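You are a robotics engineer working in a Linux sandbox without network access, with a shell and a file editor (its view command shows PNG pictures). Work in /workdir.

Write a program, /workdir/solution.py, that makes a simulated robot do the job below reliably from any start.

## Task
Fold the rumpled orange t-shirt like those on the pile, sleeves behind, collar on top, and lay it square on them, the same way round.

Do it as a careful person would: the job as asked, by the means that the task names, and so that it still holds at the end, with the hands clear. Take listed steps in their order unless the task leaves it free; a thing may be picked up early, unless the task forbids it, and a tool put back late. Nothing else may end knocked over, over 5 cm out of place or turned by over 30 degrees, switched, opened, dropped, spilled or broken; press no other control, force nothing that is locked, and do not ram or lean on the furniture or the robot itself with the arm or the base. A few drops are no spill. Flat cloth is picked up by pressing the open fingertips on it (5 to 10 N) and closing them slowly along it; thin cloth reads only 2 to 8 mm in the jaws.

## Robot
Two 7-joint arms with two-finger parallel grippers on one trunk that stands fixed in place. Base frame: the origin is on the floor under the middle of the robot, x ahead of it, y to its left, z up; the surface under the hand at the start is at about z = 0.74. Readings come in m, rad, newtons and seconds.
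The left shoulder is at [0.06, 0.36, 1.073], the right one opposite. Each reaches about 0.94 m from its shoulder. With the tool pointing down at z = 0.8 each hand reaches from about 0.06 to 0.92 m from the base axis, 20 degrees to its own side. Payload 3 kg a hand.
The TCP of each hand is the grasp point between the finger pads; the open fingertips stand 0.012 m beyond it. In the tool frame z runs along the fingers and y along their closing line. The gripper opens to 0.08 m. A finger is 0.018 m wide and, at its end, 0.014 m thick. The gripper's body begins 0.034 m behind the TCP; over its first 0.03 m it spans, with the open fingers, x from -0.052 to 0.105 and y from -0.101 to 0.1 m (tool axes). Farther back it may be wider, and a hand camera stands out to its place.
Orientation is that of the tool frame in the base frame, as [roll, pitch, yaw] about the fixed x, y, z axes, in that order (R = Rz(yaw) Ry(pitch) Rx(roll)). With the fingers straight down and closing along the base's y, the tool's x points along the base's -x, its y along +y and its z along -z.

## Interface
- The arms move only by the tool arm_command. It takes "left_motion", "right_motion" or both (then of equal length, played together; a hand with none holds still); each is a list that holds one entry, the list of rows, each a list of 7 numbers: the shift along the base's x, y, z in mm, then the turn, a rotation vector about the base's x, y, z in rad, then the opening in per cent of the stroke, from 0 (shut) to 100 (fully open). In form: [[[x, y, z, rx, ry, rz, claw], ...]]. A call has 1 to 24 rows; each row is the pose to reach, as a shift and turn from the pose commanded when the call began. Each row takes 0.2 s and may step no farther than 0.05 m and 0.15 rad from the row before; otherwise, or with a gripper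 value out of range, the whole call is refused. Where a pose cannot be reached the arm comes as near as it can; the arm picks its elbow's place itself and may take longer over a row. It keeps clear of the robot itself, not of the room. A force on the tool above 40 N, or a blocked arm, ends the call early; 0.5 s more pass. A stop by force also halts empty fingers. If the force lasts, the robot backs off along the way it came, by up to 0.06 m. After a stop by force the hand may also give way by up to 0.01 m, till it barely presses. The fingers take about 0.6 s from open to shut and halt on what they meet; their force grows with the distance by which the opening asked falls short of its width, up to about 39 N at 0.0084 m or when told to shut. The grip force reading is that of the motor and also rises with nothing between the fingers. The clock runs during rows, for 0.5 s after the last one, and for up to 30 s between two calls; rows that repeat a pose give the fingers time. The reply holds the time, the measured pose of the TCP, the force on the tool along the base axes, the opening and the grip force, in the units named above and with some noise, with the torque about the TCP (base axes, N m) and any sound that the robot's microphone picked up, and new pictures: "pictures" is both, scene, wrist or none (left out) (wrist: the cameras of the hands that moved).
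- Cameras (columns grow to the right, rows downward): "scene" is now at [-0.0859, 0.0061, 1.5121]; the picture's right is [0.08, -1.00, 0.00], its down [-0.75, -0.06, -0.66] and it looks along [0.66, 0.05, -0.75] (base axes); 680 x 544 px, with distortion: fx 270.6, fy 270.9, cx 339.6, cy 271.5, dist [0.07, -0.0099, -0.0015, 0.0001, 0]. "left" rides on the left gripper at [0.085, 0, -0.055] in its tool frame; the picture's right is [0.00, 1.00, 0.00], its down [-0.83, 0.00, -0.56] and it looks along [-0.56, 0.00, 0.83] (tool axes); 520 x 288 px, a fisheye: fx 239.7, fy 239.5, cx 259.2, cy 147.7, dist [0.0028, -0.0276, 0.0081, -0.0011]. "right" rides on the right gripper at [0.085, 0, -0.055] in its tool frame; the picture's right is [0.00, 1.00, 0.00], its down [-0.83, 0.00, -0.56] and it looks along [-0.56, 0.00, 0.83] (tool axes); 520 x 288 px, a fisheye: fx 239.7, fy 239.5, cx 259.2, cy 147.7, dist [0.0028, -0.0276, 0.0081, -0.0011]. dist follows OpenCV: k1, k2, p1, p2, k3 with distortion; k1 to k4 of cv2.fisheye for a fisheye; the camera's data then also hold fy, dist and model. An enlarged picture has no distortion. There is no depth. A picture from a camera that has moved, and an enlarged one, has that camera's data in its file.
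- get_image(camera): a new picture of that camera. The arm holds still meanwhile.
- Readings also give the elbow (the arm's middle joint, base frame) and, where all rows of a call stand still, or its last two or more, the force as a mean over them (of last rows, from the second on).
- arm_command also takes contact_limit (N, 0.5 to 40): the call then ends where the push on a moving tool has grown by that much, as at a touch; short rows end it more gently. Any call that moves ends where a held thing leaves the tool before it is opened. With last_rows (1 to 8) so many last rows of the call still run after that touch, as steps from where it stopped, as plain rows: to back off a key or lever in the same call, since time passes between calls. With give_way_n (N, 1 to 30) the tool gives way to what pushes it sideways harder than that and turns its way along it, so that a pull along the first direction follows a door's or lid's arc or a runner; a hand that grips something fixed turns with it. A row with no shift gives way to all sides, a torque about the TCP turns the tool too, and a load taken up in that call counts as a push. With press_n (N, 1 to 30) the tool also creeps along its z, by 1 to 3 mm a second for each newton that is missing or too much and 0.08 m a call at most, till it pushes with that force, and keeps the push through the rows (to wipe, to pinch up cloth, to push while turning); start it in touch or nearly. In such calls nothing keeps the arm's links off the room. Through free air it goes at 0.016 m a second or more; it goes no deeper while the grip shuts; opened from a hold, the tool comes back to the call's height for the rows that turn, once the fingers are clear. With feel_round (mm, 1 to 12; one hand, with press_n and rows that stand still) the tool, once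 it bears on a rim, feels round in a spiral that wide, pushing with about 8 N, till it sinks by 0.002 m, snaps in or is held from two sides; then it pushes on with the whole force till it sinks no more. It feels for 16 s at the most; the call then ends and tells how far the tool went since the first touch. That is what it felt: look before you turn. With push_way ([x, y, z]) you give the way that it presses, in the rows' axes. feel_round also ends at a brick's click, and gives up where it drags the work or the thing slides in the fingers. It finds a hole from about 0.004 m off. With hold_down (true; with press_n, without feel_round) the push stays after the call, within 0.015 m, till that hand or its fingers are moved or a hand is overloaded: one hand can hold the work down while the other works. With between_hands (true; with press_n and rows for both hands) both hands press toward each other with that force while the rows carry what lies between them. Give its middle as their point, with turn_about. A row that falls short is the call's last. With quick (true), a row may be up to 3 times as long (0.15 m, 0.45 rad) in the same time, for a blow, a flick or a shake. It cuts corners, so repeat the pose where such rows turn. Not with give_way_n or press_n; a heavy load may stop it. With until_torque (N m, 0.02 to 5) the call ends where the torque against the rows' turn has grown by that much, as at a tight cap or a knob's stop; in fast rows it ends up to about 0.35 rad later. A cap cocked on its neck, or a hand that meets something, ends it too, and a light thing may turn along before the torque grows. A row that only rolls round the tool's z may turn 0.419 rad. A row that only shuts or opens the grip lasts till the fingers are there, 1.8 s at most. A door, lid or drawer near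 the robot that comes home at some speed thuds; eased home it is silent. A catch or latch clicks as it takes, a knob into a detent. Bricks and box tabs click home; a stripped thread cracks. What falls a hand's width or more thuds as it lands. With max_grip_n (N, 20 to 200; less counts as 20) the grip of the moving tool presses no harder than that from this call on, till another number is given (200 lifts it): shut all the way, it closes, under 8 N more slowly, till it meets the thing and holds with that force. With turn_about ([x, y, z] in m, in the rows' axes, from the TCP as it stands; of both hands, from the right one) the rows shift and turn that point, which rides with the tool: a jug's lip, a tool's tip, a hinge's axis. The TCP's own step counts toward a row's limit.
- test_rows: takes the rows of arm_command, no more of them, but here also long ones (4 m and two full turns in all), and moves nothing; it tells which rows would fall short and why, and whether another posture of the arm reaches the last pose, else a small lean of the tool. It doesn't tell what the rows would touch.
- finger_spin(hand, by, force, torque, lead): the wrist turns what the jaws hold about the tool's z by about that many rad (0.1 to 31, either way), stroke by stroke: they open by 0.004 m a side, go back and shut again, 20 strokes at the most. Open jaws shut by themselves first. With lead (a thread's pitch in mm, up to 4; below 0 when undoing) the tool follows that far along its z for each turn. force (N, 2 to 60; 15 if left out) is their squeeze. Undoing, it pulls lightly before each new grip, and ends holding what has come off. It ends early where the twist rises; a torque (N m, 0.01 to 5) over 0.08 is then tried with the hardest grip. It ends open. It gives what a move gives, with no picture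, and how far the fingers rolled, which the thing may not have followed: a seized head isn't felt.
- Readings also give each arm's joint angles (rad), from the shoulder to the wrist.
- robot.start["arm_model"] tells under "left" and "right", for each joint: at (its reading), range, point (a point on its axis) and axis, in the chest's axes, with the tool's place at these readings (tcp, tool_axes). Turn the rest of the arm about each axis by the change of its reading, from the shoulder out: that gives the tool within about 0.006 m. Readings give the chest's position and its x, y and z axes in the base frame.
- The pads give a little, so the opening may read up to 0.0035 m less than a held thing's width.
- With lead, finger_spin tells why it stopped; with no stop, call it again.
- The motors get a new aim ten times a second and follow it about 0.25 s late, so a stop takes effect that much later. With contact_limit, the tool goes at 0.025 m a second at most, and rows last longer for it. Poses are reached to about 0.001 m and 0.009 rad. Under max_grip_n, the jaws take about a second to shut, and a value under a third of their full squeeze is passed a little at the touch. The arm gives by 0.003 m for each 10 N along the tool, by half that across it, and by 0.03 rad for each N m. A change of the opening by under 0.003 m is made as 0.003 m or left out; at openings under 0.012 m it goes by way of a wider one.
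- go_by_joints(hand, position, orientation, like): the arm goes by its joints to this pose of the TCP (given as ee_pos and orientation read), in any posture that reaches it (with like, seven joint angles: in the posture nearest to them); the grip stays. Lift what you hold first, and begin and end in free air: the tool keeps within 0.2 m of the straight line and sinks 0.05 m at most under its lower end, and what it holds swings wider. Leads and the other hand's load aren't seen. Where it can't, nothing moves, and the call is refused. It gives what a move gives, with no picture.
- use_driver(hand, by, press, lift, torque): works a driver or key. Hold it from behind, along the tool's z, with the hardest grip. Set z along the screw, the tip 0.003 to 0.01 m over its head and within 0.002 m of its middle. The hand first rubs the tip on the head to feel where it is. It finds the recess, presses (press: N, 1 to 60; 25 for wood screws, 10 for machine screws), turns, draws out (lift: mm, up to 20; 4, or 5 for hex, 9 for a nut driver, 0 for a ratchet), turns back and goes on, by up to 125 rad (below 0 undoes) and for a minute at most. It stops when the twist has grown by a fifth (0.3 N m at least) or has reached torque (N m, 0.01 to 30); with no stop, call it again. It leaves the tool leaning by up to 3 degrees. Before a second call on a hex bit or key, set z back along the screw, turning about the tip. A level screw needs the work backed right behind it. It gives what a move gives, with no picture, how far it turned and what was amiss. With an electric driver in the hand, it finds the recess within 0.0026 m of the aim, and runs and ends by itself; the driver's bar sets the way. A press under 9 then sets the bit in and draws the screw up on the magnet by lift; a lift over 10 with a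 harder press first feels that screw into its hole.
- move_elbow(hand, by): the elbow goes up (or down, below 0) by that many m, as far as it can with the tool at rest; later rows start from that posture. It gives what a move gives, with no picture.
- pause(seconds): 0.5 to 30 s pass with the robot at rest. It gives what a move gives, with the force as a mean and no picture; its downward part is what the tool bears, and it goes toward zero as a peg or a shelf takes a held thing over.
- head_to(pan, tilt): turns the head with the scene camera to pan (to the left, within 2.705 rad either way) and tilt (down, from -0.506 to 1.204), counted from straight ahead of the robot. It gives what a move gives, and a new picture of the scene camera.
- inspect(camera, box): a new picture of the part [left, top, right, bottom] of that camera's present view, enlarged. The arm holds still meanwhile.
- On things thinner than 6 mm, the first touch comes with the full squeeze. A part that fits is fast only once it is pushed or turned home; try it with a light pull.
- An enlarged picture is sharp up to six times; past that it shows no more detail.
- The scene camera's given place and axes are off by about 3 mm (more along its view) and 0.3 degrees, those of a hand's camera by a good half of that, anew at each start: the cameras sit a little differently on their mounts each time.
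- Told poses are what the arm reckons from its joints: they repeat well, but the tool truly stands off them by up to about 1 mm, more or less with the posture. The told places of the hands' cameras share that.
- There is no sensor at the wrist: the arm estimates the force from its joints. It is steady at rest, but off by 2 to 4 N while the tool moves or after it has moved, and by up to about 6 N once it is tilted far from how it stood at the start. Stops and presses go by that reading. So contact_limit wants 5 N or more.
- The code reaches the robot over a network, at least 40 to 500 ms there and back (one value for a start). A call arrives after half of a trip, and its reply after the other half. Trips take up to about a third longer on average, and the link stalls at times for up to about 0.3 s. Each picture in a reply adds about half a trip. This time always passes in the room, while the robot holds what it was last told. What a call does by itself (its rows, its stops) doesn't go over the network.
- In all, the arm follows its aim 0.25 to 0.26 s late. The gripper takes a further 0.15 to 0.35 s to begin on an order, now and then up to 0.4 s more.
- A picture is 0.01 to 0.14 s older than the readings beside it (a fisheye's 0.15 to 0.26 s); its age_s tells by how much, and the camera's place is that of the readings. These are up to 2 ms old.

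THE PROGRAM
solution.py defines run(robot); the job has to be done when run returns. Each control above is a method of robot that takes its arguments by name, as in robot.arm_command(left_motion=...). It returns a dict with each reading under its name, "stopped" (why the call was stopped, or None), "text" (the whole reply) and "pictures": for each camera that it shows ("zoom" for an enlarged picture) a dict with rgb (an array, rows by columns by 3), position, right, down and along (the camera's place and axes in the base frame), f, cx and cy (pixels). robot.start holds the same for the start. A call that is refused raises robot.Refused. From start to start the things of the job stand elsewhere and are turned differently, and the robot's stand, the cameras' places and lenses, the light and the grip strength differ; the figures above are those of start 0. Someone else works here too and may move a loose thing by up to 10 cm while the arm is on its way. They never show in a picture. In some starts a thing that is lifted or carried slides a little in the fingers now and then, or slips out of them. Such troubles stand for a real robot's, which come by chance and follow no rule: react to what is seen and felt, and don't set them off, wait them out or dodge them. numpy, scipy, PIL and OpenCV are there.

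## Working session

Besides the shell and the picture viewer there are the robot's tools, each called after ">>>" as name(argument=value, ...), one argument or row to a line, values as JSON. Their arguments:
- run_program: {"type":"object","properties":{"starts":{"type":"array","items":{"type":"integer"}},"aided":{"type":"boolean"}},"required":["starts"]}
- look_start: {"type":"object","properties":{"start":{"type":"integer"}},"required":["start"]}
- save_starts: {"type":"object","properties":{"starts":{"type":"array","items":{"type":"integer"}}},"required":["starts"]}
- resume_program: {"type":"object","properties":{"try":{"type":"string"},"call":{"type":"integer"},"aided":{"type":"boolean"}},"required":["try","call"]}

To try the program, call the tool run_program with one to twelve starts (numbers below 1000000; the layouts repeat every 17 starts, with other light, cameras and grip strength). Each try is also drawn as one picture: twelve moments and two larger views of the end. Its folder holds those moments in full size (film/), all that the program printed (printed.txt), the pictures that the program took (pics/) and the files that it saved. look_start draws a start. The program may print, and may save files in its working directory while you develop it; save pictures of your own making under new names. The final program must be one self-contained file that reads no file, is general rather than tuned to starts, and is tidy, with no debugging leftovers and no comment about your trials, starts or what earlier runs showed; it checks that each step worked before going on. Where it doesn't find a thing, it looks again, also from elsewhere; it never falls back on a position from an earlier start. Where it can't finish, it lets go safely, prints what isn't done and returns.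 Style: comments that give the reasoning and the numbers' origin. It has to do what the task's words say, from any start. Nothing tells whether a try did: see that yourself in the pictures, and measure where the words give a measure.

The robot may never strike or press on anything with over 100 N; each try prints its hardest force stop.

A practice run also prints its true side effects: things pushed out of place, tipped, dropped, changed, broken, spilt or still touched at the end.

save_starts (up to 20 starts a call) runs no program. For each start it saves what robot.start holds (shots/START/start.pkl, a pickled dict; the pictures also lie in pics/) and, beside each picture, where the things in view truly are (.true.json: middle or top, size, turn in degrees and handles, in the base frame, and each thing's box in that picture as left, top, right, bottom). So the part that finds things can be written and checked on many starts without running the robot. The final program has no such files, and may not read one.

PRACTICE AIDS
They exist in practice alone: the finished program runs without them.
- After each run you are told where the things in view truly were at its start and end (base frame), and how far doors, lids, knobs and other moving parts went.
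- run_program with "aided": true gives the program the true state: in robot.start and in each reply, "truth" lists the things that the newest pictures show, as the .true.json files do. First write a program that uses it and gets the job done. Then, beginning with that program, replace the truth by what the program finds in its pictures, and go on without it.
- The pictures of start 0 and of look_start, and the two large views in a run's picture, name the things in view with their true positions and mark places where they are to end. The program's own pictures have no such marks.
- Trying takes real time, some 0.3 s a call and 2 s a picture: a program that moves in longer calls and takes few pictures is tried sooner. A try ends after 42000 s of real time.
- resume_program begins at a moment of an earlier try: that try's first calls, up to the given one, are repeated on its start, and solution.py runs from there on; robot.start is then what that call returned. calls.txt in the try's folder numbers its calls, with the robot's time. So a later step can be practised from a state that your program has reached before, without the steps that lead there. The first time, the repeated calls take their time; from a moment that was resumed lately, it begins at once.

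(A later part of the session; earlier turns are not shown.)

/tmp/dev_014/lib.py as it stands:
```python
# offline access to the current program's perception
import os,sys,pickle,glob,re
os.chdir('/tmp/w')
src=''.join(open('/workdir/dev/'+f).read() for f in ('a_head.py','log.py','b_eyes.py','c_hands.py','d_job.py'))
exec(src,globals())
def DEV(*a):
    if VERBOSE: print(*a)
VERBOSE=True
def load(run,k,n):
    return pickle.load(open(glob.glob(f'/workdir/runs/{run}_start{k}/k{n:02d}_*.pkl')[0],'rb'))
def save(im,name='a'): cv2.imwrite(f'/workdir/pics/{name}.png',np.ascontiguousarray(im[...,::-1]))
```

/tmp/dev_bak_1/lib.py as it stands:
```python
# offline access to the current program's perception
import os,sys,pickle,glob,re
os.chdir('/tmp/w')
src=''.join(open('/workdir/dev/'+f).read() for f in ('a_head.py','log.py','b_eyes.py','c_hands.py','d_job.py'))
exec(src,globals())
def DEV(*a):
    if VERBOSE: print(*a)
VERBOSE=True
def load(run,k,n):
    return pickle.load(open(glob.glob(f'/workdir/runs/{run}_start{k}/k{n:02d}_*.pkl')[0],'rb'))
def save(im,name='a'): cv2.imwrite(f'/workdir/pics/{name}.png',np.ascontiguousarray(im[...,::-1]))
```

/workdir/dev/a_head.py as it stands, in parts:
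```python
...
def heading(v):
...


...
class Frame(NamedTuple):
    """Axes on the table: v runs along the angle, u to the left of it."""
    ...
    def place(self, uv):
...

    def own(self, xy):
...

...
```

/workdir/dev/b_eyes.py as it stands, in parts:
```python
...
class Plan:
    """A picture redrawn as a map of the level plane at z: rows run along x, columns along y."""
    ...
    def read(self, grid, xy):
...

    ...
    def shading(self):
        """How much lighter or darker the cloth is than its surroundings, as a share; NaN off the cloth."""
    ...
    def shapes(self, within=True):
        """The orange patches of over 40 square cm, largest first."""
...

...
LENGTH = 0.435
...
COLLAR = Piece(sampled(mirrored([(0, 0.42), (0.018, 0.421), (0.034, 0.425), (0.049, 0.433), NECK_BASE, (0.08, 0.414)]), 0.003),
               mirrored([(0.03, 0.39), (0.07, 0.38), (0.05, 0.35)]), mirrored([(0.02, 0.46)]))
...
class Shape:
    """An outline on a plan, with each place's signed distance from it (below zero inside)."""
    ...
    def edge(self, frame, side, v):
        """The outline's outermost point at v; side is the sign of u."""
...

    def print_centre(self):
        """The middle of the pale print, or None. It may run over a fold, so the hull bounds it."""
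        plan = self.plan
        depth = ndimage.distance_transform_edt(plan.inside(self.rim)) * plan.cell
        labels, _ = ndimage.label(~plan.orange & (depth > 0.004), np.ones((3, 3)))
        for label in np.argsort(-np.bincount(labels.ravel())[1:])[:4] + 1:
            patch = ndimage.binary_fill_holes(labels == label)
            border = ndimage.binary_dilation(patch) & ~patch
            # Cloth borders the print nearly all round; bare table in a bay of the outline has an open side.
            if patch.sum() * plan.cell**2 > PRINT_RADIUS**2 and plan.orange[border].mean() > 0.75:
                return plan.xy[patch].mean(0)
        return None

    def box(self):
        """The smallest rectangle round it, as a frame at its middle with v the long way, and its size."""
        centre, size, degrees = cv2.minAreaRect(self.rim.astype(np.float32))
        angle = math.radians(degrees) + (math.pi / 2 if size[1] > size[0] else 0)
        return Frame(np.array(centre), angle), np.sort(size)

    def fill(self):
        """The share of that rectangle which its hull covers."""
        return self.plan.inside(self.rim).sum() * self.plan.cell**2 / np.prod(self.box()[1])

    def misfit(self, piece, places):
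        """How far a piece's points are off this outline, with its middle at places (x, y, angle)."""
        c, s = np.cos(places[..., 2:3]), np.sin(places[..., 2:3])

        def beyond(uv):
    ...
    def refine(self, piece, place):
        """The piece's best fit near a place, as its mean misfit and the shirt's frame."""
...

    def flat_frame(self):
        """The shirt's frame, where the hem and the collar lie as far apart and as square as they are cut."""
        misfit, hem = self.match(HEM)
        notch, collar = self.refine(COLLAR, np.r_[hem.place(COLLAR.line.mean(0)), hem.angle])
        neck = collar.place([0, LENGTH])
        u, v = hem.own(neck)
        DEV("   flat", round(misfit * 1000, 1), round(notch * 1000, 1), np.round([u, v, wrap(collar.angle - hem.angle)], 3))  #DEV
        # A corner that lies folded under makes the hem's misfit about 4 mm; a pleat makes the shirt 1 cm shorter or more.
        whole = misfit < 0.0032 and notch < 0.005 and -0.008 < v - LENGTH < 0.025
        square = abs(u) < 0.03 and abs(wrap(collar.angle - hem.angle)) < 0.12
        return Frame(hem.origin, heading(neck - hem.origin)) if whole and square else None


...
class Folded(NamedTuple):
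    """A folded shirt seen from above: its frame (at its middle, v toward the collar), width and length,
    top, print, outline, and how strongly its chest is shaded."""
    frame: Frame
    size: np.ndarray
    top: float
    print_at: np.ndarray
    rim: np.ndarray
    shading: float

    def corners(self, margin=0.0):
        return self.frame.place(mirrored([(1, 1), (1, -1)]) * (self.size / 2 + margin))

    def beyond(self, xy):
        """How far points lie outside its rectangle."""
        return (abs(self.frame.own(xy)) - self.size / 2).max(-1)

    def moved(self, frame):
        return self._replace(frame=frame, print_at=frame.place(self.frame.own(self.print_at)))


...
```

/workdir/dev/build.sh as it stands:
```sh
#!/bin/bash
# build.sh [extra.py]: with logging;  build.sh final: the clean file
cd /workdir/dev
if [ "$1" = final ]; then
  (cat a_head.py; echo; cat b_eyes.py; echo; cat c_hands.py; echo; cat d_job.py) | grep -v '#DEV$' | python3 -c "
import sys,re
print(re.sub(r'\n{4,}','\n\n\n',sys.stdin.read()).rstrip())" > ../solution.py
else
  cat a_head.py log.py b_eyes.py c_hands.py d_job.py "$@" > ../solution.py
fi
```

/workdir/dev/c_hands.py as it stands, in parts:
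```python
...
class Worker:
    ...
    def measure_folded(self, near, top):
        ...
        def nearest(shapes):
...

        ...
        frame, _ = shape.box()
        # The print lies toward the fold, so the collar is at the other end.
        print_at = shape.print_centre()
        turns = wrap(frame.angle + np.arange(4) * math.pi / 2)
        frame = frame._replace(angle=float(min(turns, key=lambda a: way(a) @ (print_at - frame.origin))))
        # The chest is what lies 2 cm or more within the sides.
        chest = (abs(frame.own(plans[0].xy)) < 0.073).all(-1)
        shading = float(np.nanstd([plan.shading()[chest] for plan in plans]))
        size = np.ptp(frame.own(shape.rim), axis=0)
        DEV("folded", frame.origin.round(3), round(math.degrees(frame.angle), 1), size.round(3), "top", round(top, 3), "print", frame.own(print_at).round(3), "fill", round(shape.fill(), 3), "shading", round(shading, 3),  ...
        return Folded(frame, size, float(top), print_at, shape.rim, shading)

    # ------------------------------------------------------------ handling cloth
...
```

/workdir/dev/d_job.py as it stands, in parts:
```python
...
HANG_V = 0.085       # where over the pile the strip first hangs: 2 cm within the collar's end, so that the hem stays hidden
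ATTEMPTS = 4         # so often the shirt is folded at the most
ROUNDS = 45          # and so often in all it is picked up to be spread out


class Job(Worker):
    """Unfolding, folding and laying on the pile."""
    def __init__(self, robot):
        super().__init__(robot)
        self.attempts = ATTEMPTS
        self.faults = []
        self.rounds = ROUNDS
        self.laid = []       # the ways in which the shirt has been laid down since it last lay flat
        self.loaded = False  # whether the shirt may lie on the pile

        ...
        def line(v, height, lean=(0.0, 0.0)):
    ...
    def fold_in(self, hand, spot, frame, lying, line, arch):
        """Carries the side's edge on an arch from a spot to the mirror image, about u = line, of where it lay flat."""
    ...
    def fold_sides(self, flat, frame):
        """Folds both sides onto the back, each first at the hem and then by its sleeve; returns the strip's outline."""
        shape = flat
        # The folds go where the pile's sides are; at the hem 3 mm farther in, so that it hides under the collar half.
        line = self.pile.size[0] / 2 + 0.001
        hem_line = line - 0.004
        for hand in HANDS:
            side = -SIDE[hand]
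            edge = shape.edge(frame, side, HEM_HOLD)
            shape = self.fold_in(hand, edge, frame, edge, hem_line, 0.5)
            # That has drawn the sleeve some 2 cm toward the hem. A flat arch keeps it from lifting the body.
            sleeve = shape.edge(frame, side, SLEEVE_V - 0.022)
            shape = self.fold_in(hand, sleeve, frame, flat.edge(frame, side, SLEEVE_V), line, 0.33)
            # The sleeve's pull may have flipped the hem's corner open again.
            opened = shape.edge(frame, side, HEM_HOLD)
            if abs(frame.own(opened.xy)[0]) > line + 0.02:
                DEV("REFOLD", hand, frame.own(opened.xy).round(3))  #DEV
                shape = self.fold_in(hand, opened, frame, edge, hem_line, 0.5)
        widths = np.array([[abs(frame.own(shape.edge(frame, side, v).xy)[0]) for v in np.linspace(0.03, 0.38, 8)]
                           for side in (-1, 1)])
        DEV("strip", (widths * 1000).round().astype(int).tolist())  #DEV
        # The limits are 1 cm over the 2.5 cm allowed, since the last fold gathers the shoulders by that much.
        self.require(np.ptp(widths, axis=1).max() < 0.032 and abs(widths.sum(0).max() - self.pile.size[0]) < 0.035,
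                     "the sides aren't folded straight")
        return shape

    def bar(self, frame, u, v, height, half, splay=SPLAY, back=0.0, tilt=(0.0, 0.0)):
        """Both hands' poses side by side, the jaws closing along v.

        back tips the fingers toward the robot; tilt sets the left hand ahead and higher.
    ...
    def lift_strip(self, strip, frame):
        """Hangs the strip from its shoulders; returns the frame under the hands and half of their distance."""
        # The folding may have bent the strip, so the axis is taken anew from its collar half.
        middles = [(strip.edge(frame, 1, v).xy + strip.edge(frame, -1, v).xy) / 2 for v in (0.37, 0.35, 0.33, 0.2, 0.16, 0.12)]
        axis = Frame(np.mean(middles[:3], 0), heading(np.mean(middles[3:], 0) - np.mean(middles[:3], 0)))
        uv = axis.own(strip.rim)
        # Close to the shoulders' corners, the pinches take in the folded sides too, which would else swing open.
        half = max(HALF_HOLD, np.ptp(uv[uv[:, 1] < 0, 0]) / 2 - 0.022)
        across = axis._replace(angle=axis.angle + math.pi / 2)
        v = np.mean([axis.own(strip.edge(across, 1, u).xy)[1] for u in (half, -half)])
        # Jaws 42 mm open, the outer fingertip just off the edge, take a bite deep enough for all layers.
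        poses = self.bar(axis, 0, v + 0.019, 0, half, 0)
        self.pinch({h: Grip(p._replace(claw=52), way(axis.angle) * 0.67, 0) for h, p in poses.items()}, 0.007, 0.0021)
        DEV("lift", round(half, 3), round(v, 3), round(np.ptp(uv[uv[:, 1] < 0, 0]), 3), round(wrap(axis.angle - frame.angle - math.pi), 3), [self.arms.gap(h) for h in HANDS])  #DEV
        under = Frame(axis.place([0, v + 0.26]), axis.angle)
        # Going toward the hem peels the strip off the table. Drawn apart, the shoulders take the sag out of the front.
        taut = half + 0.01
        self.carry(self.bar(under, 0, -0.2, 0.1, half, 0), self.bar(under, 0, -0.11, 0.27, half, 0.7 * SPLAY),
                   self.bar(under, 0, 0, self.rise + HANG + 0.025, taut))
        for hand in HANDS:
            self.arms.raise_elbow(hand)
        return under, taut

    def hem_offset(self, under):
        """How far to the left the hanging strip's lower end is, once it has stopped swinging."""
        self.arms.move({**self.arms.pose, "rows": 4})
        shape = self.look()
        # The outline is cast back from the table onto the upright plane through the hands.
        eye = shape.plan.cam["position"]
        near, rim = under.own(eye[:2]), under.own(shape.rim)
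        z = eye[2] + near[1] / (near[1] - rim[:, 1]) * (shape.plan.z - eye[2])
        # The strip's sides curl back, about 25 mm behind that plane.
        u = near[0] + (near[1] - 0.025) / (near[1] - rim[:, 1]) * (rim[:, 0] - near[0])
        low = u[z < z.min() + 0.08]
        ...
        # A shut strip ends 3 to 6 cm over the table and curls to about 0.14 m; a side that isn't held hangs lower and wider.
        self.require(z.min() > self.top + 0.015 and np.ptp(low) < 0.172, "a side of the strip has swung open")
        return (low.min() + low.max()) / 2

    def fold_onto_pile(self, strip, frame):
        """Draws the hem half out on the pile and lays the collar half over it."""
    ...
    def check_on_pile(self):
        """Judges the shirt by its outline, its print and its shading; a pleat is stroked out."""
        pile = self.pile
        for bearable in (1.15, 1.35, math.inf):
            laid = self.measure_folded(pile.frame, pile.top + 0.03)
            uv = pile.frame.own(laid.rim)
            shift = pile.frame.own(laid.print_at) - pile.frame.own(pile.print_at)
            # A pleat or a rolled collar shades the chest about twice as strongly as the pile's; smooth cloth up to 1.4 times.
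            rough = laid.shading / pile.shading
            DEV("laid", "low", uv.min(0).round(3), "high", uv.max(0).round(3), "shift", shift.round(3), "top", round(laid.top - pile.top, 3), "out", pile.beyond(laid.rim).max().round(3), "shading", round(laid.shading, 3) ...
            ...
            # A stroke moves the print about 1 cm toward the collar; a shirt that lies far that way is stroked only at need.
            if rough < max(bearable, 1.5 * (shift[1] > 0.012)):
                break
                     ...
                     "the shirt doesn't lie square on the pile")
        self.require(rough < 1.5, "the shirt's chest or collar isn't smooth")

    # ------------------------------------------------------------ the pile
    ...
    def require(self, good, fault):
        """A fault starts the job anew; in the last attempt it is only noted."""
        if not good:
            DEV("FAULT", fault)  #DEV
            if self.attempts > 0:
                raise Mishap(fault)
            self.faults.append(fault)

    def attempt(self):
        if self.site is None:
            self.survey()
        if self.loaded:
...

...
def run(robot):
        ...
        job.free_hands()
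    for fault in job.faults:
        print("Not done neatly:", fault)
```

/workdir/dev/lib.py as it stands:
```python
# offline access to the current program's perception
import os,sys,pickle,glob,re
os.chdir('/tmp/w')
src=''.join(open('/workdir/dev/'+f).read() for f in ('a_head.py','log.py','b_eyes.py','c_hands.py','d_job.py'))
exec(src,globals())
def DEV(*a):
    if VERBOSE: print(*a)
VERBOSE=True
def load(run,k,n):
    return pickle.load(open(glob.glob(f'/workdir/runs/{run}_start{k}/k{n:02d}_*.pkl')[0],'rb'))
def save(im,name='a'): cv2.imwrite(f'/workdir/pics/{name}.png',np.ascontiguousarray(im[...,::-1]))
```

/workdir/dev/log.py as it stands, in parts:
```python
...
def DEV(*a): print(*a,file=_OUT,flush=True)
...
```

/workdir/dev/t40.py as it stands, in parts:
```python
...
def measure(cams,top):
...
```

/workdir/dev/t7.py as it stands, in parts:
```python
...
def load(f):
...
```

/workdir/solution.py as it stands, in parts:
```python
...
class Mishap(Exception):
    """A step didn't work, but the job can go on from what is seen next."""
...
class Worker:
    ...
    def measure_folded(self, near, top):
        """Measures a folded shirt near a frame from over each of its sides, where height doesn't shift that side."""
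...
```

View /workdir/pics/a.png

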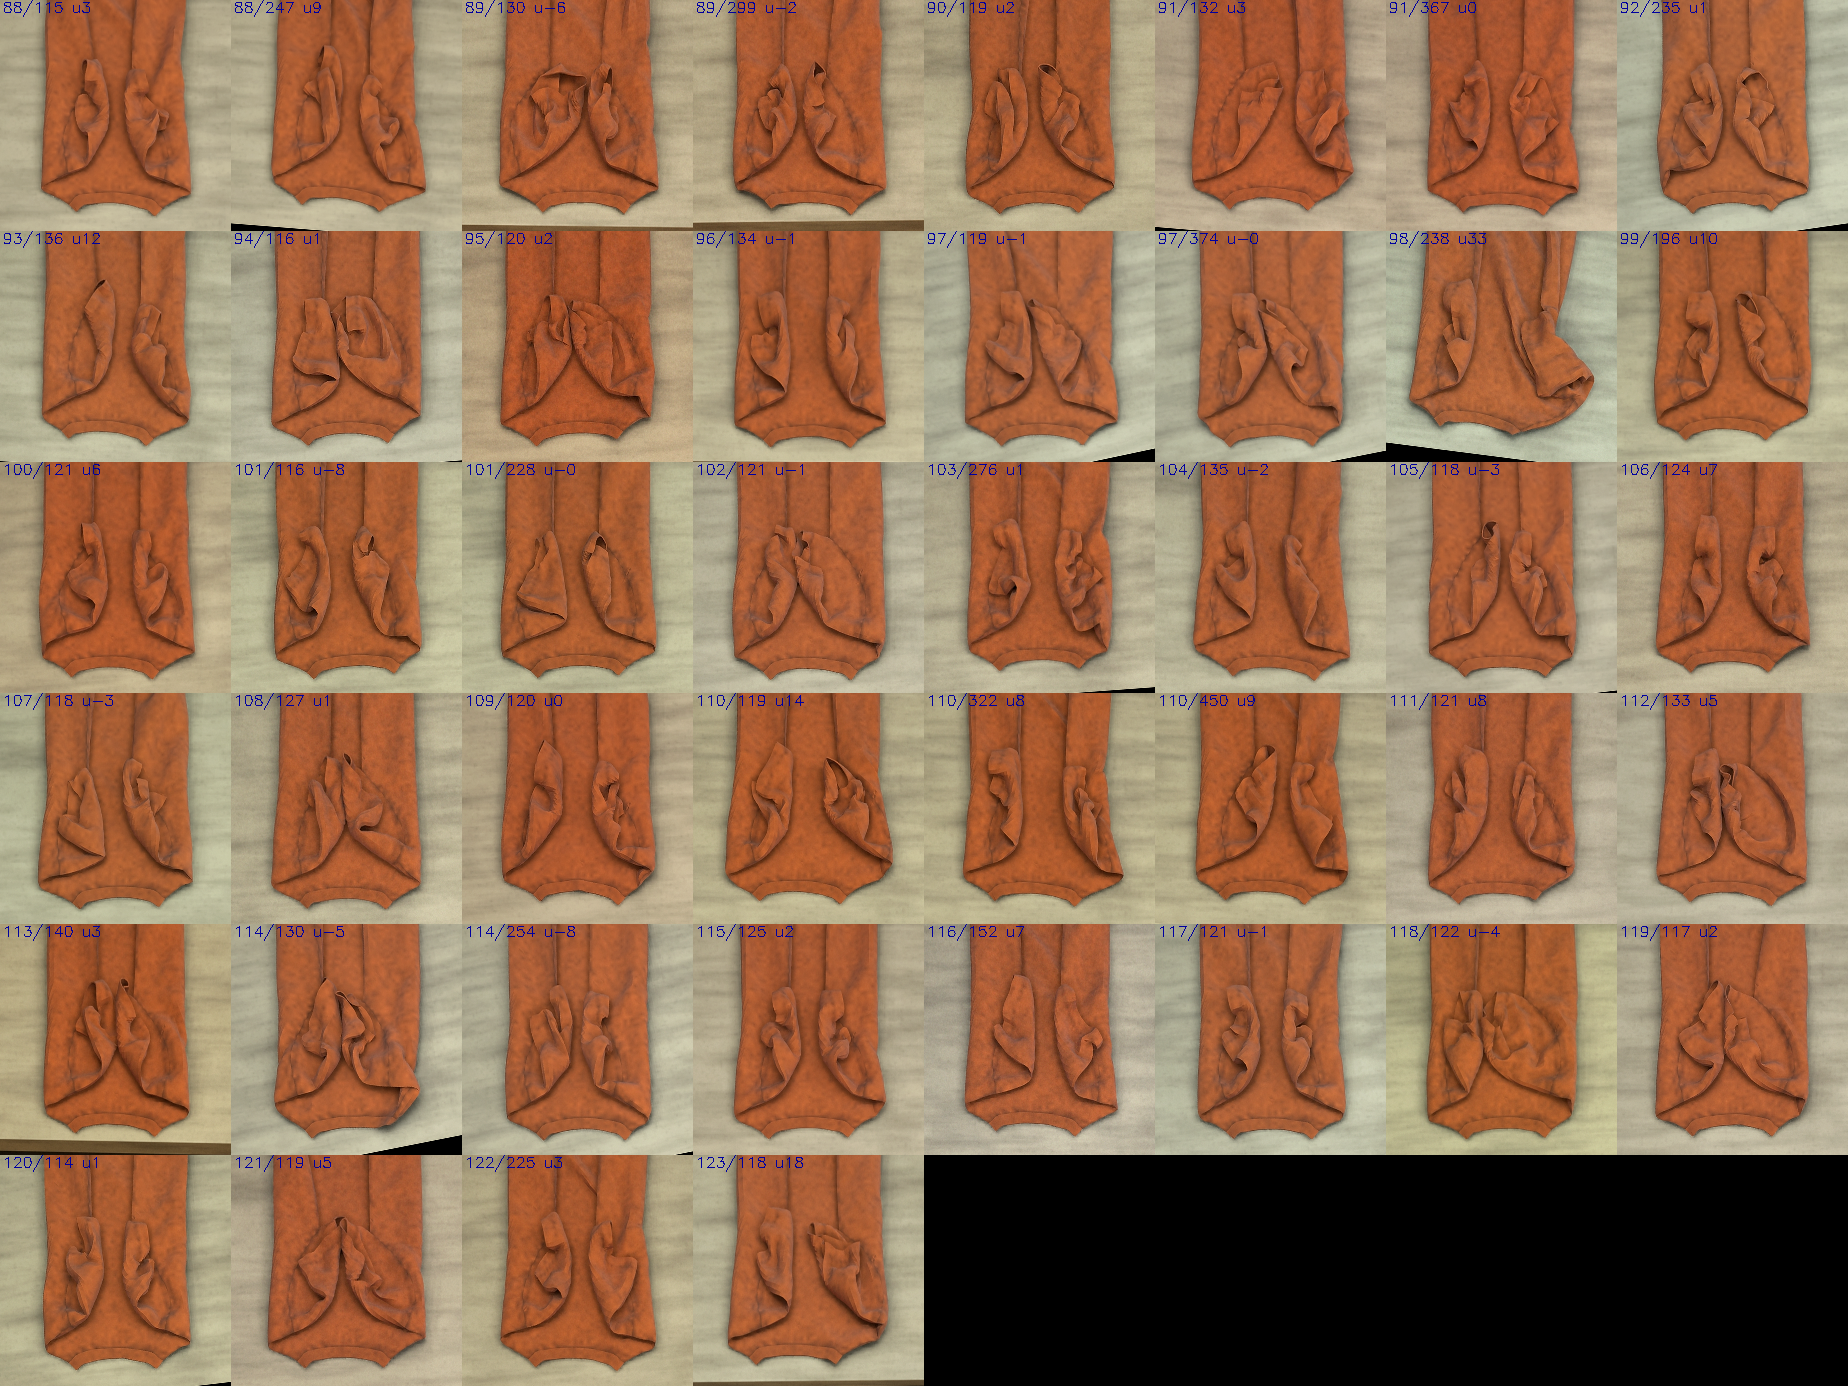

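```bash
cd /workdir/runs; diff <(grep -v '#DEV$' 038_start90/solution.py | sed -n '/^# ---------------------------------------------------------------- pictures/,$p') <(sed -n '/^# ---------------------------------------------------------------- pictures/,$p' ../solution.py) | cut -c1-190 | head -120; for k in 88 89 90 91 92 93 94 95 96 97 98 99; do echo "$k: $(grep -E '^(HOLD|RESTART|MISHAP|FLAT|NOT DONE)' 038_start$k/full.txt | awk '{ if($1=="HOLD") printf "%s%s ",$2,($4=="face"?"(up)":""); else if($1=="MISHAP") printf "!M "; else if($1=="FLAT") printf "[FLAT] "; else printf "{%s} ", substr($0,1,45)}')"; done
```

```text
3a4
>     """The pixels of points in the base frame, by OpenCV's two lens models."""
64a66
>     """Evenly spaced points along a line."""
71a74
>     """Points on one side of the shirt, with their twins on the other."""
162,176c165,185
<     def matches(self, piece, keep=5):
<         """The best places of a piece of the cut on this outline, as (mean misfit, frame)."""
<         line, covered, bare = piece
<         middle = line.mean(0)
< 
<         def misfit(places):
<             c, s = np.cos(places[..., 2:3]), np.sin(places[..., 2:3])
< 
<             def beyond(uv):
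<                 u, v = (uv - middle).T
<                 return self.beyond(np.stack([places[..., 0:1] + v * c - u * s, places[..., 1:2] + v * s + u * c], -1))
<             return np.concatenate([beyond(line), over(beyond(covered)), over(-beyond(bare))], -1)
< 
<         # Try one point of the piece on every part of the rim at every turn, then refine the best.
<         anchor = line[np.argmin(abs(line[:, 0]))] - middle
---
>     def misfit(self, piece, places):
>         """How far a piece's points are off this outline, with its middle at places (x, y, angle)."""
>         c, s = np.cos(places[..., 2:3]), np.sin(places[..., 2:3])
> 
>         def beyond(uv):
>             u, v = (uv - piece.line.mean(0)).T
>             return self.beyond(np.stack([places[..., 0:1] + v * c - u * s, places[..., 1:2] + v * s + u * c], -1))
>         return np.concatenate([beyond(piece.line), over(beyond(piece.covered)), over(-beyond(piece.bare))], -1)
> 
>     def refine(self, piece, place):
>         """The piece's best fit near a place, as its mean misfit and the shirt's frame."""
>         # The unknowns start from 1, since the solver's steps are a share of their size.
>         fit = optimize.least_squares(lambda p: self.misfit(piece, (place + p - 1)[None])[0], np.ones(3), loss="soft_l1",
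>                                      f_scale=0.003, x_scale=[0.01, 0.01, 0.05], diff_step=5e-4, max_nfev=25)
>         best = place + fit.x - 1
>         middle = Frame(best[:2], float(wrap(best[2])))
>         return float(np.abs(fit.fun).sum() / len(piece.line)), middle._replace(origin=middle.place(-piece.line.mean(0)))
> 
>     def match(self, piece, keep=5):
>         """The piece's best fit anywhere: one of its points is tried all along the rim at every turn."""
>         anchor = piece.line[np.argmin(abs(piece.line[:, 0]))] - piece.line.mean(0)
180,181c189,190
<         cost = np.minimum(np.abs(misfit(places)), 0.02).mean(-1)
<         found = []
---
>         cost = np.minimum(np.abs(self.misfit(piece, places)), 0.02).mean(-1)
>         fits = []
185,190c194,195
<             fit = optimize.least_squares(lambda p: misfit((first + p - 1)[None])[0], np.ones(3), loss="soft_l1",
<                                          f_scale=0.003, x_scale=[0.01, 0.01, 0.05], diff_step=5e-4, max_nfev=25)
<             best = first + fit.x - 1
<             frame = Frame(best[:2], float(wrap(best[2])))
<             found.append((float(np.abs(fit.fun).sum() / len(line)), frame._replace(origin=frame.place(-middle))))
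<         return sorted(found, key=lambda f: f[0])
---
>             fits.append(self.refine(piece, first))
>         return min(fits, key=lambda fit: fit[0])
194c199,200
<         misfit, frame = self.matches(HEM)[0]
---
>         misfit, frame = self.match(HEM)
>         # From about 5 mm on, the straight edge of a fold fits as well as the hem does.
203c209
<         found = [(*self.matches(Piece(*(points * [side, 1] for points in SLEEVE)), 3)[0], side) for side in (1, -1)]
---
>         found = [(*self.match(Piece(*(points * [side, 1] for points in SLEEVE)), 3), side) for side in (1, -1)]
212,219c218,225
<         misfit, hem = self.matches(HEM)[0]
<         # A corner that lies folded under makes the hem's misfit about 4 mm.
<         for notch, collar in self.matches(COLLAR) if misfit < 0.0032 else []:
<             neck = collar.place([0, LENGTH])
<             u, v = hem.own(neck)
<             if notch < 0.0033 and abs(u) < 0.03 and -0.008 < v - LENGTH < 0.025 and abs(wrap(collar.angle - hem.angle)) < 0.12:
<                 return Frame(hem.origin, heading(neck - hem.origin))
<         return None
---
>         misfit, hem = self.match(HEM)
>         notch, collar = self.refine(COLLAR, np.r_[hem.place(COLLAR.line.mean(0)), hem.angle])
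>         neck = collar.place([0, LENGTH])
>         u, v = hem.own(neck)
>         # A corner that lies folded under makes the hem's misfit about 4 mm; a pleat makes the shirt 1 cm shorter or more.
>         whole = misfit < 0.0032 and notch < 0.005 and -0.008 < v - LENGTH < 0.025
>         square = abs(u) < 0.03 and abs(wrap(collar.angle - hem.angle)) < 0.12
>         return Frame(hem.origin, heading(neck - hem.origin)) if whole and square else None
306c312,315
<     """Where the flat shirt is to lie, as a frame at its collar with v toward the hem, and that place's cost."""
---
>     """Where the flat shirt is to lie, as a frame at its collar with v toward the hem, and that place's cost.
> 
>     A metre short of what must hold costs 10; a metre short of what is only comfortable costs 3 or less.
>     """
321a331
>         # They reach 0.76 m upright and 0.89 m leaning.
360c370
<         """Raises the hands out of the scene camera's view, well away from the walls."""
---
>         """After the stages `first`, raises the hands out of the scene camera's view, well away from the walls."""
362c372
<         aside = {"left": min(0.38, self.table.left - 0.17), "right": -0.38}
---
>         aside = {"left": min(PARKED_Y, self.table.left - 0.17), "right": -PARKED_Y}
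376a387
>         """Finds the table and the pile: a patch with a print whose outline fills its rectangle."""
427,428c438,446
<         t = self.table
<         return Plan(self.eyes.take("scene"), self.top + 0.003, (t.near - 0.04, t.right), (t.far - 0.015, t.left), 0.004)
---
>         """A coarse plan of the whole table, with no cloth left hanging from an open hand."""
>         t, cam = self.table, self.eyes.take("scene")
>         for hand, pose in list(self.arms.pose.items()):
>             # Just under a parked hand, the camera sees past the table's far edge; hanging cloth fills half of that patch.
>             under = Plan(cam, pose.pos[2] - 0.04, pose.pos[:2] - 0.04, pose.pos[:2] + 0.04, 0.004)
>             if pose.claw > 0 and under.orange.mean() > 0.25:
>                 self.shed(hand)
>                 cam = self.eyes.take("scene")
>         return Plan(cam, self.top + 0.003, (t.near - 0.04, t.right), (t.far - 0.015, t.left), 0.004)
438a457
88: rope ends hem [FLAT] {RESTART forced} ends sleeves sleeves sleeves hem [FLAT] 
89: rope ends hem [FLAT] {RESTART forced} rope rope rope ends sleeves hem [FLAT] 
90: rope ends hem [FLAT] {RESTART forced} rope rope ends sleeves rope rope ends sleeves rope !M rope !M rope !M rope rope !M rope !M {NOT DONE the shirt could not be spread out} 
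91: rope ends hem [FLAT] {RESTART forced} rope rope ends sleeves rope ends sleeves hem rope(up) ends hem [FLAT] 
92: rope ends hem [FLAT] {RESTART forced} rope rope ends hem rope(up) ends hem [FLAT] 
93: rope ends sleeves hem [FLAT] {RESTART forced} rope rope ends hem rope(up) ends sleeves hem [FLAT] {RESTART the cloth isn't in the jaws} {NOT DONE the cloth isn't in the jaws} 
94: rope ends hem [FLAT] {RESTART forced} rope rope ends sleeves !M rope ends sleeves sleeves rope ends sleeves hem rope(up) ends {NOT DONE the shirt could not be spread out} 
95: rope ends hem [FLAT] {RESTART forced} rope ends sleeves rope rope ends rope !M rope !M rope ends sleeves hem hem hem {NOT DONE the shirt could not be spread out} 
96: rope ends sleeves hem [FLAT] {RESTART forced} rope rope ends sleeves sleeves rope rope ends sleeves sleeves rope ends sleeves {NOT DONE the shirt could not be spread out} 
97: rope ends hem [FLAT] {RESTART forced} rope rope ends sleeves rope rope ends sleeves rope rope ends hem [FLAT] 
98: rope ends hem [FLAT] {RESTART forced} rope ends sleeves rope ends sleeves hem [FLAT] 
99: rope ends sleeves hem hem hem rope ends sleeves hem [FLAT] {RESTART a side of the strip has swung open} ends sleeves sleeves rope rope ends sleeves {NOT DONE the shirt could not be spread out} 
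```

```bash
cd /workdir/dev; cat > t44.py <<'E'
from t33 import *
H=pickle.load(open('/tmp/w/hang.pkl','rb'))
def streak(s,slants,along=0.03,ray=True):
    P=s.plan; sh=np.nan_to_num(P.shading())*(s.field<-0.009)
    eye=P.cam['position'][:2]; low=s.rim[np.argmin(np.linalg.norm(s.rim-eye,axis=1))]
    uv=np.stack(np.meshgrid(np.arange(-.2,.2,.002),np.arange(-.05,.25,.002)),-1)
    r=[]
    for sl in slants:
        f=Frame(low,(heading(low-eye) if ray else 0)+sl)
        r.append(np.ptp(ndimage.gaussian_filter(P.read(sh,f.place(uv)),(along/.002,1))))
    return max(r)
for name,kw in (('x',dict(slants=[0],ray=False)),('ray',dict(slants=[0])),('3',dict(slants=[-.25,0,.25])),('3 .02',dict(slants=[-.25,0,.25],along=.02)),('5',dict(slants=[-.3,-.15,0,.15,.3]))):
    R={}
    for h in H:
        key=next((q for q in R if q[:2]==(h['run'],h['k']) and h['n']-q[2]<7),(h['run'],h['k'],h['n']))
        R.setdefault(key,[]).append(round(1000*streak(h['shape'],**kw)))
    print(name,' '.join(f"{q[1]}/{q[2]}{v}" for q,v in sorted(R.items(),key=lambda t:-max(t[1]))[1:20]),'median',np.median([max(v) for v in R.values()]))
E
python t44.py
```

```text
x 110/322[203] 71/118[181, 145] 59/119[80, 117] 119/117[98, 104] 87/120[88, 84] 122/225[68, 60] 63/118[61, 58] 100/121[55, 58] 89/299[52, 36] 77/116[49, 47] 75/118[40, 48] 92/235[46, 41] 123/118[46, 43] 72/119[44, 45] 97/119[45, 42] 101/116[45] 102/121[45, 45] 121/119[39, 45] 79/132[42, 44] median 38.0
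ray 71/118[171, 139] 110/322[140] 59/119[70, 106] 119/117[99, 103] 87/120[89, 83] 100/121[55, 57] 123/118[57, 49] 63/118[56, 56] 122/225[53, 49] 77/116[50, 52] 89/299[50, 36] 92/235[50, 43] 110/450[47, 48] 91/132[46, 42] 102/121[45, 45] 121/119[39, 45] 70/118[44, 42] 72/119[43, 44] 75/118[35, 44] median 39.0
3 110/322[236] 71/118[183, 149] 59/119[86, 117] 119/117[99, 103] 87/120[89, 83] 122/225[80, 70] 110/450[65, 63] 63/118[61, 59] 123/118[59, 50] 100/121[55, 57] 101/116[56] 72/119[51, 55] 89/299[55, 46] 75/118[52, 53] 77/116[50, 52] 92/235[52, 49] 73/218[49, 50] 104/135[48, 50] 84/123[49, 45] median 45.0
3 .02 110/322[245] 71/118[197, 166] 59/119[97, 130] 119/117[109, 117] 87/120[99, 94] 122/225[89, 79] 63/118[71, 67] 110/450[69, 70] 100/121[68, 68] 123/118[68, 58] 77/116[66, 65] 92/235[66, 63] 89/299[63, 54] 101/116[62] 72/119[58, 61] 104/135[57, 61] 68/122[60, 57] 120/114[50, 60] 75/118[56, 58] median 54.0
5 110/322[227] 71/118[195, 155] 59/119[93, 121] 119/117[99, 103] 87/120[89, 83] 122/225[77, 69] 123/118[67, 57] 63/118[65, 63] 110/450[65, 63] 100/121[55, 57] 101/116[57] 72/119[51, 56] 92/235[56, 54] 89/299[53, 50] 73/218[50, 52] 77/116[50, 52] 102/121[51, 45] 121/119[51, 50] 75/118[47, 50] median 46.0
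```

```bash
cd /workdir/dev; mkdir -p old/v41 && cp a_head.py b_eyes.py c_hands.py d_job.py ../solution.py old/v41/
python - <<'E'
import re
def sub(f,a,b):
    s=open(f).read(); assert s.count(a)==1,(f,a,s.count(a)); open(f,'w').write(s.replace(a,b))
# --- eyes
sub('b_eyes.py','''    def print_centre(self):
        """The middle of the pale print, or None. It may run over a fold, so the hull bounds it."""
''','''    def print_points(self):
        """The points of the pale print, or None. It may run over a fold, so the hull bounds it."""
''')
sub('b_eyes.py','''                return plan.xy[patch].mean(0)
        return None
''','''                return plan.xy[patch]
        return None

    def print_centre(self):
        points = self.print_points()
        return None if points is None else points.mean(0)

    def streaks(self):
        """The contrast of the shading that runs up a hanging strip. Averaging over some 6 cm takes out the grain."""
        plan, eye = self.plan, self.plan.cam["position"][:2]
        shading = np.nan_to_num(plan.shading()) * (self.field < -0.009)
        end = self.rim[np.argmin(np.linalg.norm(self.rim - eye, axis=1))]
        uv = np.stack(np.meshgrid(np.arange(-0.2, 0.2, 0.002), np.arange(-0.05, 0.25, 0.002)), -1)
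        # On a plan, upright lines point away from the camera; the strip tapers, so its sides slant a little.
        views = [plan.read(shading, Frame(end, heading(end - eye) + slant).place(uv)) for slant in (-0.25, 0, 0.25)]
        return max(np.ptp(ndimage.gaussian_filter(view, (15, 1))) for view in views)
''')
sub('b_eyes.py','''    def flat_frame(self):
''','''    def collar(self, frame):
        """The collar's fit near where the shirt's frame puts it."""
        return self.refine(COLLAR, np.r_[frame.place(COLLAR.line.mean(0)), frame.angle])

    def flat_frame(self):
''')
sub('b_eyes.py','''self.refine(COLLAR, np.r_[hem.place(COLLAR.line.mean(0)), hem.angle])''','self.collar(hem)')
sub('b_eyes.py','''    top, print, outline, and how strongly its chest is shaded."""''','''    top, its print's place and width, its outline, and how strongly its chest is shaded."""''')
sub('b_eyes.py','''    print_at: np.ndarray
''','''    print_at: np.ndarray
    print_width: float
''')
# --- hands
sub('c_hands.py','''        size = np.ptp(frame.own(shape.rim), axis=0)
''','''        size = np.ptp(frame.own(shape.rim), axis=0)
        # Across a round print, the points scatter by a quarter of its width. A pleat may hide a part from one side only.
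        width = min(4 * frame.own(nearest(plan.shapes()).print_points())[:, 0].std() for plan in plans)
''')
sub('c_hands.py','print_at, shape.rim, shading)','print_at, float(width), shape.rim, shading)')
E
cat > t45.py <<'E'
from t40 import *
L=pickle.load(open('/tmp/w/laid.pkl','rb')); R=[]
for i,o in enumerate(L):
    if i+1<len(L) and L[i+1]['j']>0: continue
    laid,pile=measure(o['cams'],.81),measure(o['pcams'],.78)
    R.append((laid.print_width/pile.print_width,f"{o['run']}/{o['k']}",laid.shading/pile.shading,pile.print_width))
for r in sorted(R)[:24]: print('%.3f %s r%.2f pile %.4f'%r)
print(np.percentile([r[3] for r in R],[0,10,50,90,100]), np.median([r[0] for r in R]))
print(sorted([(round(h['shape'].streaks()*1000),h['k']) for h in H])[::-1][:22])
E
python t45.py
```

```text
0.799 036/71 r2.13 pile 0.0876
0.801 041/119 r1.31 pile 0.0879
0.828 040/109 r1.36 pile 0.0878
0.834 040/104 r1.23 pile 0.0887
0.843 036/75 r1.09 pile 0.0871
0.850 038/94 r1.22 pile 0.0889
0.854 037/87 r1.67 pile 0.0891
0.857 037/84 r1.37 pile 0.0878
0.869 040/100 r1.17 pile 0.0866
0.871 041/116 r1.08 pile 0.0889
0.885 041/113 r1.14 pile 0.0877
0.890 038/93 r1.50 pile 0.0878
0.896 040/106 r1.09 pile 0.0874
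0.897 037/77 r1.35 pile 0.0889
0.898 036/63 r1.15 pile 0.0903
0.898 040/105 r1.22 pile 0.0874
0.900 038/97 r1.65 pile 0.0868
0.901 036/59 r1.34 pile 0.0879
0.901 037/73 r1.30 pile 0.0881
0.902 041/121 r0.97 pile 0.0884
0.903 038/89 r2.13 pile 0.0876
0.905 036/72 r1.36 pile 0.0851
0.907 040/111 r1.34 pile 0.0877
0.909 036/60 r1.42 pile 0.0879
[0.08424715 0.08702145 0.08798257 0.08909867 0.09174775] 0.9228883760854119
[(323, 95), (321, 95), (236, 110), (183, 71), (149, 71), (117, 59), (103, 119), (99, 119), (89, 87), (86, 59), (83, 87), (80, 122), (70, 122), (65, 110), (63, 110), (61, 63), (59, 123), (59, 63), (57, 100), (56, 101), (55, 100), (55, 89)]
```

```bash
cd /workdir/dev; md5sum ../solution.py; for f in a_head.py b_eyes.py c_hands.py d_job.py; do echo "== $f"; diff old/v41/$f $f; done; ls ../runs | tail -3
```

```text
b442dccff80c7aab57feb9dde317410b  ../solution.py
== a_head.py
== b_eyes.py
142,143c142,143
<     def print_centre(self):
<         """The middle of the pale print, or None. It may run over a fold, so the hull bounds it."""
---
>     def print_points(self):
>         """The points of the pale print, or None. It may run over a fold, so the hull bounds it."""
152c152
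<                 return plan.xy[patch].mean(0)
---
>                 return plan.xy[patch]
154a155,168
>     def print_centre(self):
>         points = self.print_points()
>         return None if points is None else points.mean(0)
> 
>     def streaks(self):
>         """The contrast of the shading that runs up a hanging strip. Averaging over some 6 cm takes out the grain."""
>         plan, eye = self.plan, self.plan.cam["position"][:2]
>         shading = np.nan_to_num(plan.shading()) * (self.field < -0.009)
>         end = self.rim[np.argmin(np.linalg.norm(self.rim - eye, axis=1))]
>         uv = np.stack(np.meshgrid(np.arange(-0.2, 0.2, 0.002), np.arange(-0.05, 0.25, 0.002)), -1)
>         # On a plan, upright lines point away from the camera; the strip tapers, so its sides slant a little.
>         views = [plan.read(shading, Frame(end, heading(end - eye) + slant).place(uv)) for slant in (-0.25, 0, 0.25)]
>         return max(np.ptp(ndimage.gaussian_filter(view, (15, 1))) for view in views)
> 
217a232,235
>     def collar(self, frame):
>         """The collar's fit near where the shirt's frame puts it."""
>         return self.refine(COLLAR, np.r_[frame.place(COLLAR.line.mean(0)), frame.angle])
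> 
221c239
<         notch, collar = self.refine(COLLAR, np.r_[hem.place(COLLAR.line.mean(0)), hem.angle])
---
>         notch, collar = self.collar(hem)
263c281
<     top, print, outline, and how strongly its chest is shaded."""
---
>     top, its print's place and width, its outline, and how strongly its chest is shaded."""
267a286
>     print_width: float
== c_hands.py
239a240,241
>         # Across a round print, the points scatter by a quarter of its width. A pleat may hide a part from one side only.
>         width = min(4 * frame.own(nearest(plan.shapes()).print_points())[:, 0].std() for plan in plans)
241c243
<         return Folded(frame, size, float(top), print_at, shape.rim, shading)
---
>         return Folded(frame, size, float(top), print_at, float(width), shape.rim, shading)
== d_job.py
041_start121
041_start122
041_start123
```

```bash
cd /workdir/dev; python - <<'E'
def sub(f,a,b):
    s=open(f).read(); assert s.count(a)==1,(f,a,s.count(a)); open(f,'w').write(s.replace(a,b))
sub('b_eyes.py','''    def flat_frame(self):
''','''    def strip_axis(self, frame):
        """The folded strip's axis, from its shoulders toward the hem. The folding may have bent it off the shirt's frame."""
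        middles = [(self.edge(frame, 1, v).xy + self.edge(frame, -1, v).xy) / 2 for v in (0.37, 0.35, 0.33, 0.2, 0.16, 0.12)]
        return Frame(np.mean(middles[:3], 0), heading(np.mean(middles[3:], 0) - np.mean(middles[:3], 0)))

    def flat_frame(self):
''')
J='d_job.py'
sub(J,'''        # The folding may have bent the strip, so the axis is taken anew from its collar half.
        middles = [(strip.edge(frame, 1, v).xy + strip.edge(frame, -1, v).xy) / 2 for v in (0.37, 0.35, 0.33, 0.2, 0.16, 0.12)]
        axis = Frame(np.mean(middles[:3], 0), heading(np.mean(middles[3:], 0) - np.mean(middles[:3], 0)))
''','''        axis = strip.strip_axis(frame)
''')
sub(J,'''            if abs(frame.own(opened.xy)[0]) > line + 0.02:
                DEV("REFOLD", hand, frame.own(opened.xy).round(3))  #DEV
                shape = self.fold_in(hand, opened, frame, edge, hem_line, 0.5)
''','''            if abs(frame.own(opened.xy)[0]) > line + 0.02:
                DEV("REFOLD", hand, frame.own(opened.xy).round(3))  #DEV
                shape = self.fold_in(hand, opened, frame, edge, hem_line, 0.5)
        self.check_strip(shape, frame)
        return shape

    def check_strip(self, shape, frame):
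        """The strip must be straight, as wide as the pile, and have its collar flat in the middle."""
''')
sub(J,'''                     "the sides aren't folded straight")
        return shape
''','''                     "the sides aren't folded straight")
        # A flat collar fits to about 1 mm. The last fold may put it 1 cm farther off the middle than it is now.
        notch, collar = shape.collar(frame)
        off = shape.strip_axis(frame).own(collar.place([0, LENGTH]))[0]
        self.require(notch < 0.0025 and abs(off) < 0.013, "the collar doesn't lie flat in the middle")
''')
sub(J,'''"a side of the strip has swung open")
''','''"a side of the strip has swung open")
        # The grain and the curl of smooth cloth give a contrast of up to 0.065; a pleat or a gaping side gives more.
        self.require(shape.streaks() < 0.068, "the strip doesn't hang smooth")
''')
sub(J,'''        for bearable in (1.15, 1.35, math.inf):
''','''        for bearable in (1.15, ROUGH, math.inf):
''')
sub(J,'''            # A pleat or a rolled collar shades the chest about twice as strongly as the pile's; smooth cloth up to 1.4 times.
''','')
sub(J,"max(bearable, 1.5 * (shift[1] > 0.012))","max(bearable, ROUGH * (shift[1] > 0.012))")
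sub(J,'''        self.require(rough < 1.5, "the shirt's chest or collar isn't smooth")
''','''        # A lengthwise pleat casts little shade, but takes a fifth off the print's width; a soft wave takes a tenth.
        self.require(rough < ROUGH and laid.print_width > 0.83 * pile.print_width, "the shirt's chest or collar isn't smooth")
''')
sub(J,'''ATTEMPTS = 4         # so often the shirt is folded at the most
ROUNDS = 45          # and so often in all it is picked up to be spread out
''','''ROUGH = 1.35         # smooth cloth is shaded up to so many times as strongly as the pile's; a pleat about twice
ATTEMPTS = 5         # so often the shirt is folded at the most
ROUNDS = 60          # and so often in all it is picked up to be spread out
RESERVE = 15         # so many rounds it may take to spread a folded shirt out again
''')
sub(J,'''        """A fault starts the job anew; in the last attempt it is only noted."""
''','''        """A fault starts the job anew; where too little is left for that, it is only noted."""
''')
sub(J,'''            if self.attempts > 0:
                raise Mishap(fault)
            self.faults.append(fault)
''','''            if self.attempts > 0 and self.rounds >= RESERVE:
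                raise Mishap(fault)
            self.faults.add(fault)
''')
sub(J,'''        self.faults = []
''','''        self.faults = set()
''')
sub(J,'''    def attempt(self):
''','''    def attempt(self):
        self.faults.clear()
''')
sub(J,"for fault in job.faults:","for fault in sorted(job.faults):")
E
./build.sh final; md5sum ../solution.py; python -m pyflakes ../solution.py 2>&1 | head; grep -c DEV ../solution.py; awk 'length>130' ../solution.py | wc -l
cat > t46.py <<'E'
# replay the built file's checks on saved pictures
from t40 import *
import importlib.util, types
sp=importlib.util.spec_from_file_location('sol','/workdir/solution.py'); sol=importlib.util.module_from_spec(sp); sp.loader.exec_module(sol)
def reshape(s): return sol.Shape(sol.Plan(s.plan.cam,s.plan.z,s.plan.low,s.plan.xy[-1,-1]+s.plan.cell/2),s.mask)
def job(**k):
    j=sol.Job.__new__(sol.Job); j.attempts=0; j.rounds=60; j.faults=set(); j.top=.74; j.__dict__.update(k); return j
print('strip:')
for o in pickle.load(open('/tmp/w/strip.pkl','rb')):
    j=job(pile=types.SimpleNamespace(size=np.array([.185,.215]))); j.check_strip(reshape(o['seq'][-1]),sol.Frame(*o['frame']))
    if j.faults: print('  ',o['run'],o['k'],o['n'],j.faults)
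print('hang:',[(h['run'],h['k'],h['n']) for h in H if not reshape(h['shape']).streaks()<.068])
L=pickle.load(open('/tmp/w/laid.pkl','rb')); print('pile:')
for i,o in enumerate(L):
    if o['run']<'040' or o['j']: continue
    seq=[o]+[p for p in L[i+1:i+3] if p['hn']==o['hn'] and p['k']==o['k']]
    views=[o['pcams']]+[p['cams'] for p in seq]; strokes=[]
    j=job(look_down=lambda *a:views.pop(0) if len(views)>1 else views[0],stroke=lambda:strokes.append(1))
    j.pile=j.measure_folded(sol.Frame(*o['pile'][0]),.78); j.check_on_pile()
    print('  ',o['k'],len(strokes),'strokes',j.faults or '')
E
python t46.py; head -30 fake2.py
```

```text
3986d24a139ea9dc2f82ebe4d2a0c2d3  ../solution.py
python3.13: No module named pyflakes
0
0
strip:
   038 98 238 {"the sides aren't folded straight", "the collar doesn't lie flat in the middle"}
   040 110 119 {"the collar doesn't lie flat in the middle"}
   041 114 130 {"the collar doesn't lie flat in the middle"}
   041 123 118 {"the collar doesn't lie flat in the middle"}
hang: [('036', 59, 119), ('036', 59, 123), ('036', 71, 118), ('036', 71, 122), ('037', 87, 120), ('037', 87, 124), ('038', 95, 231), ('038', 95, 237), ('040', 110, 322), ('041', 119, 117), ('041', 119, 121), ('041', 122, 225), ('041', 122, 229)]
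pile:
   100 1 strokes 
   101 0 strokes 
   102 1 strokes 
   103 1 strokes 
   104 1 strokes 
   105 1 strokes 
   106 0 strokes 
   107 1 strokes 
   108 1 strokes 
   109 2 strokes {"the shirt's chest or collar isn't smooth"}
   110 0 strokes {"the shirt doesn't lie square on the pile"}
   110 1 strokes 
   111 1 strokes 
   112 1 strokes 
   113 1 strokes 
   114 1 strokes 
   115 0 strokes 
   116 1 strokes 
   117 1 strokes 
   118 0 strokes 
   119 0 strokes {"the shirt's chest or collar isn't smooth"}
   120 1 strokes 
   121 1 strokes 
   122 1 strokes 
   123 0 strokes 
"""Kinematic stand-in with a drawn shirt that goes through the stages."""
import sys,pickle,json,runpy,os
sys.path.insert(0,'/workdir/dev')
from fake import Fake,Refused,R
exec(open('/workdir/dev/a_head.py').read()+open('/workdir/dev/b_eyes.py').read())
NEAR={0:.285,1:.19,2:.28,3:.235,4:.44,5:.24,6:.24,7:.285,8:.24,9:.29,10:.29,11:.39,12:.29,13:.24,14:.24,15:.24,16:.19}
FULL=mirrored([(0,0),HEM_CORNER,(0.161,0.25),(0.2,0.249),SLEEVE_TIP,(0.144,0.392),(0.125,0.399),(0.08,0.414),NECK_BASE,(0.049,0.433),(0.034,0.425),(0.018,0.421),(0,0.42)])
RECT=lambda w,l:mirrored([(w/2,l/2),(w/2,-l/2)])
DISC=lambda r:way(np.arange(0,6.28,0.3)).T*r
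class F2(Fake):
    def __init__(s,k):
        super().__init__(k); s.table=find_table(s.start['pictures']['scene']); T=s.start['truth']
        p=[t for t in T if 'yaw' in t][0]; s.pile=Frame(np.array(p['centre'][:2]),math.radians(p['yaw']+90))
        c=np.array([t for t in T if 'neck' in t][0]['centre'][:2]); s.cloth=[(c+DISC(0.1),0.743,None)]; s.stage='heap'; s.shut={h:False for h in HANDS}; s.minfar=9
    def draw(s,cam):
        im=np.full(cam['rgb'].shape,60,np.uint8); t=s.table
        def poly(p,z,col):
            p=sampled(np.vstack([p,p[:1]]),0.004); cv2.fillPoly(im,[np.round(project(cam,np.c_[p,np.full(len(p),z)])*16).astype(np.int32)],col,cv2.LINE_AA,4)
        if cam.get('model')=='fisheye': im[:]=(170,160,140)
        else: poly(np.array([[t.near,t.right],[t.far,t.right],[t.far,t.left],[t.near,t.left]]),0.74,(170,160,140))
        O=(160,72,35)
        for z in(0.742,0.76,0.782): poly(s.pile.place(RECT(0.189,0.229)),z,O)
        poly(s.pile.place(DISC(0.044)+[0,-0.059]),0.782,(220,210,200))
        for p,z,pr in s.cloth:
            poly(p,z,O)
            if pr is not None: poly(pr+DISC(0.044),z,(220,210,200))
        return {**cam,'rgb':im}
    def cam(s,name):
        c=dict(s.start['pictures'][name])
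        if name!='scene':
```

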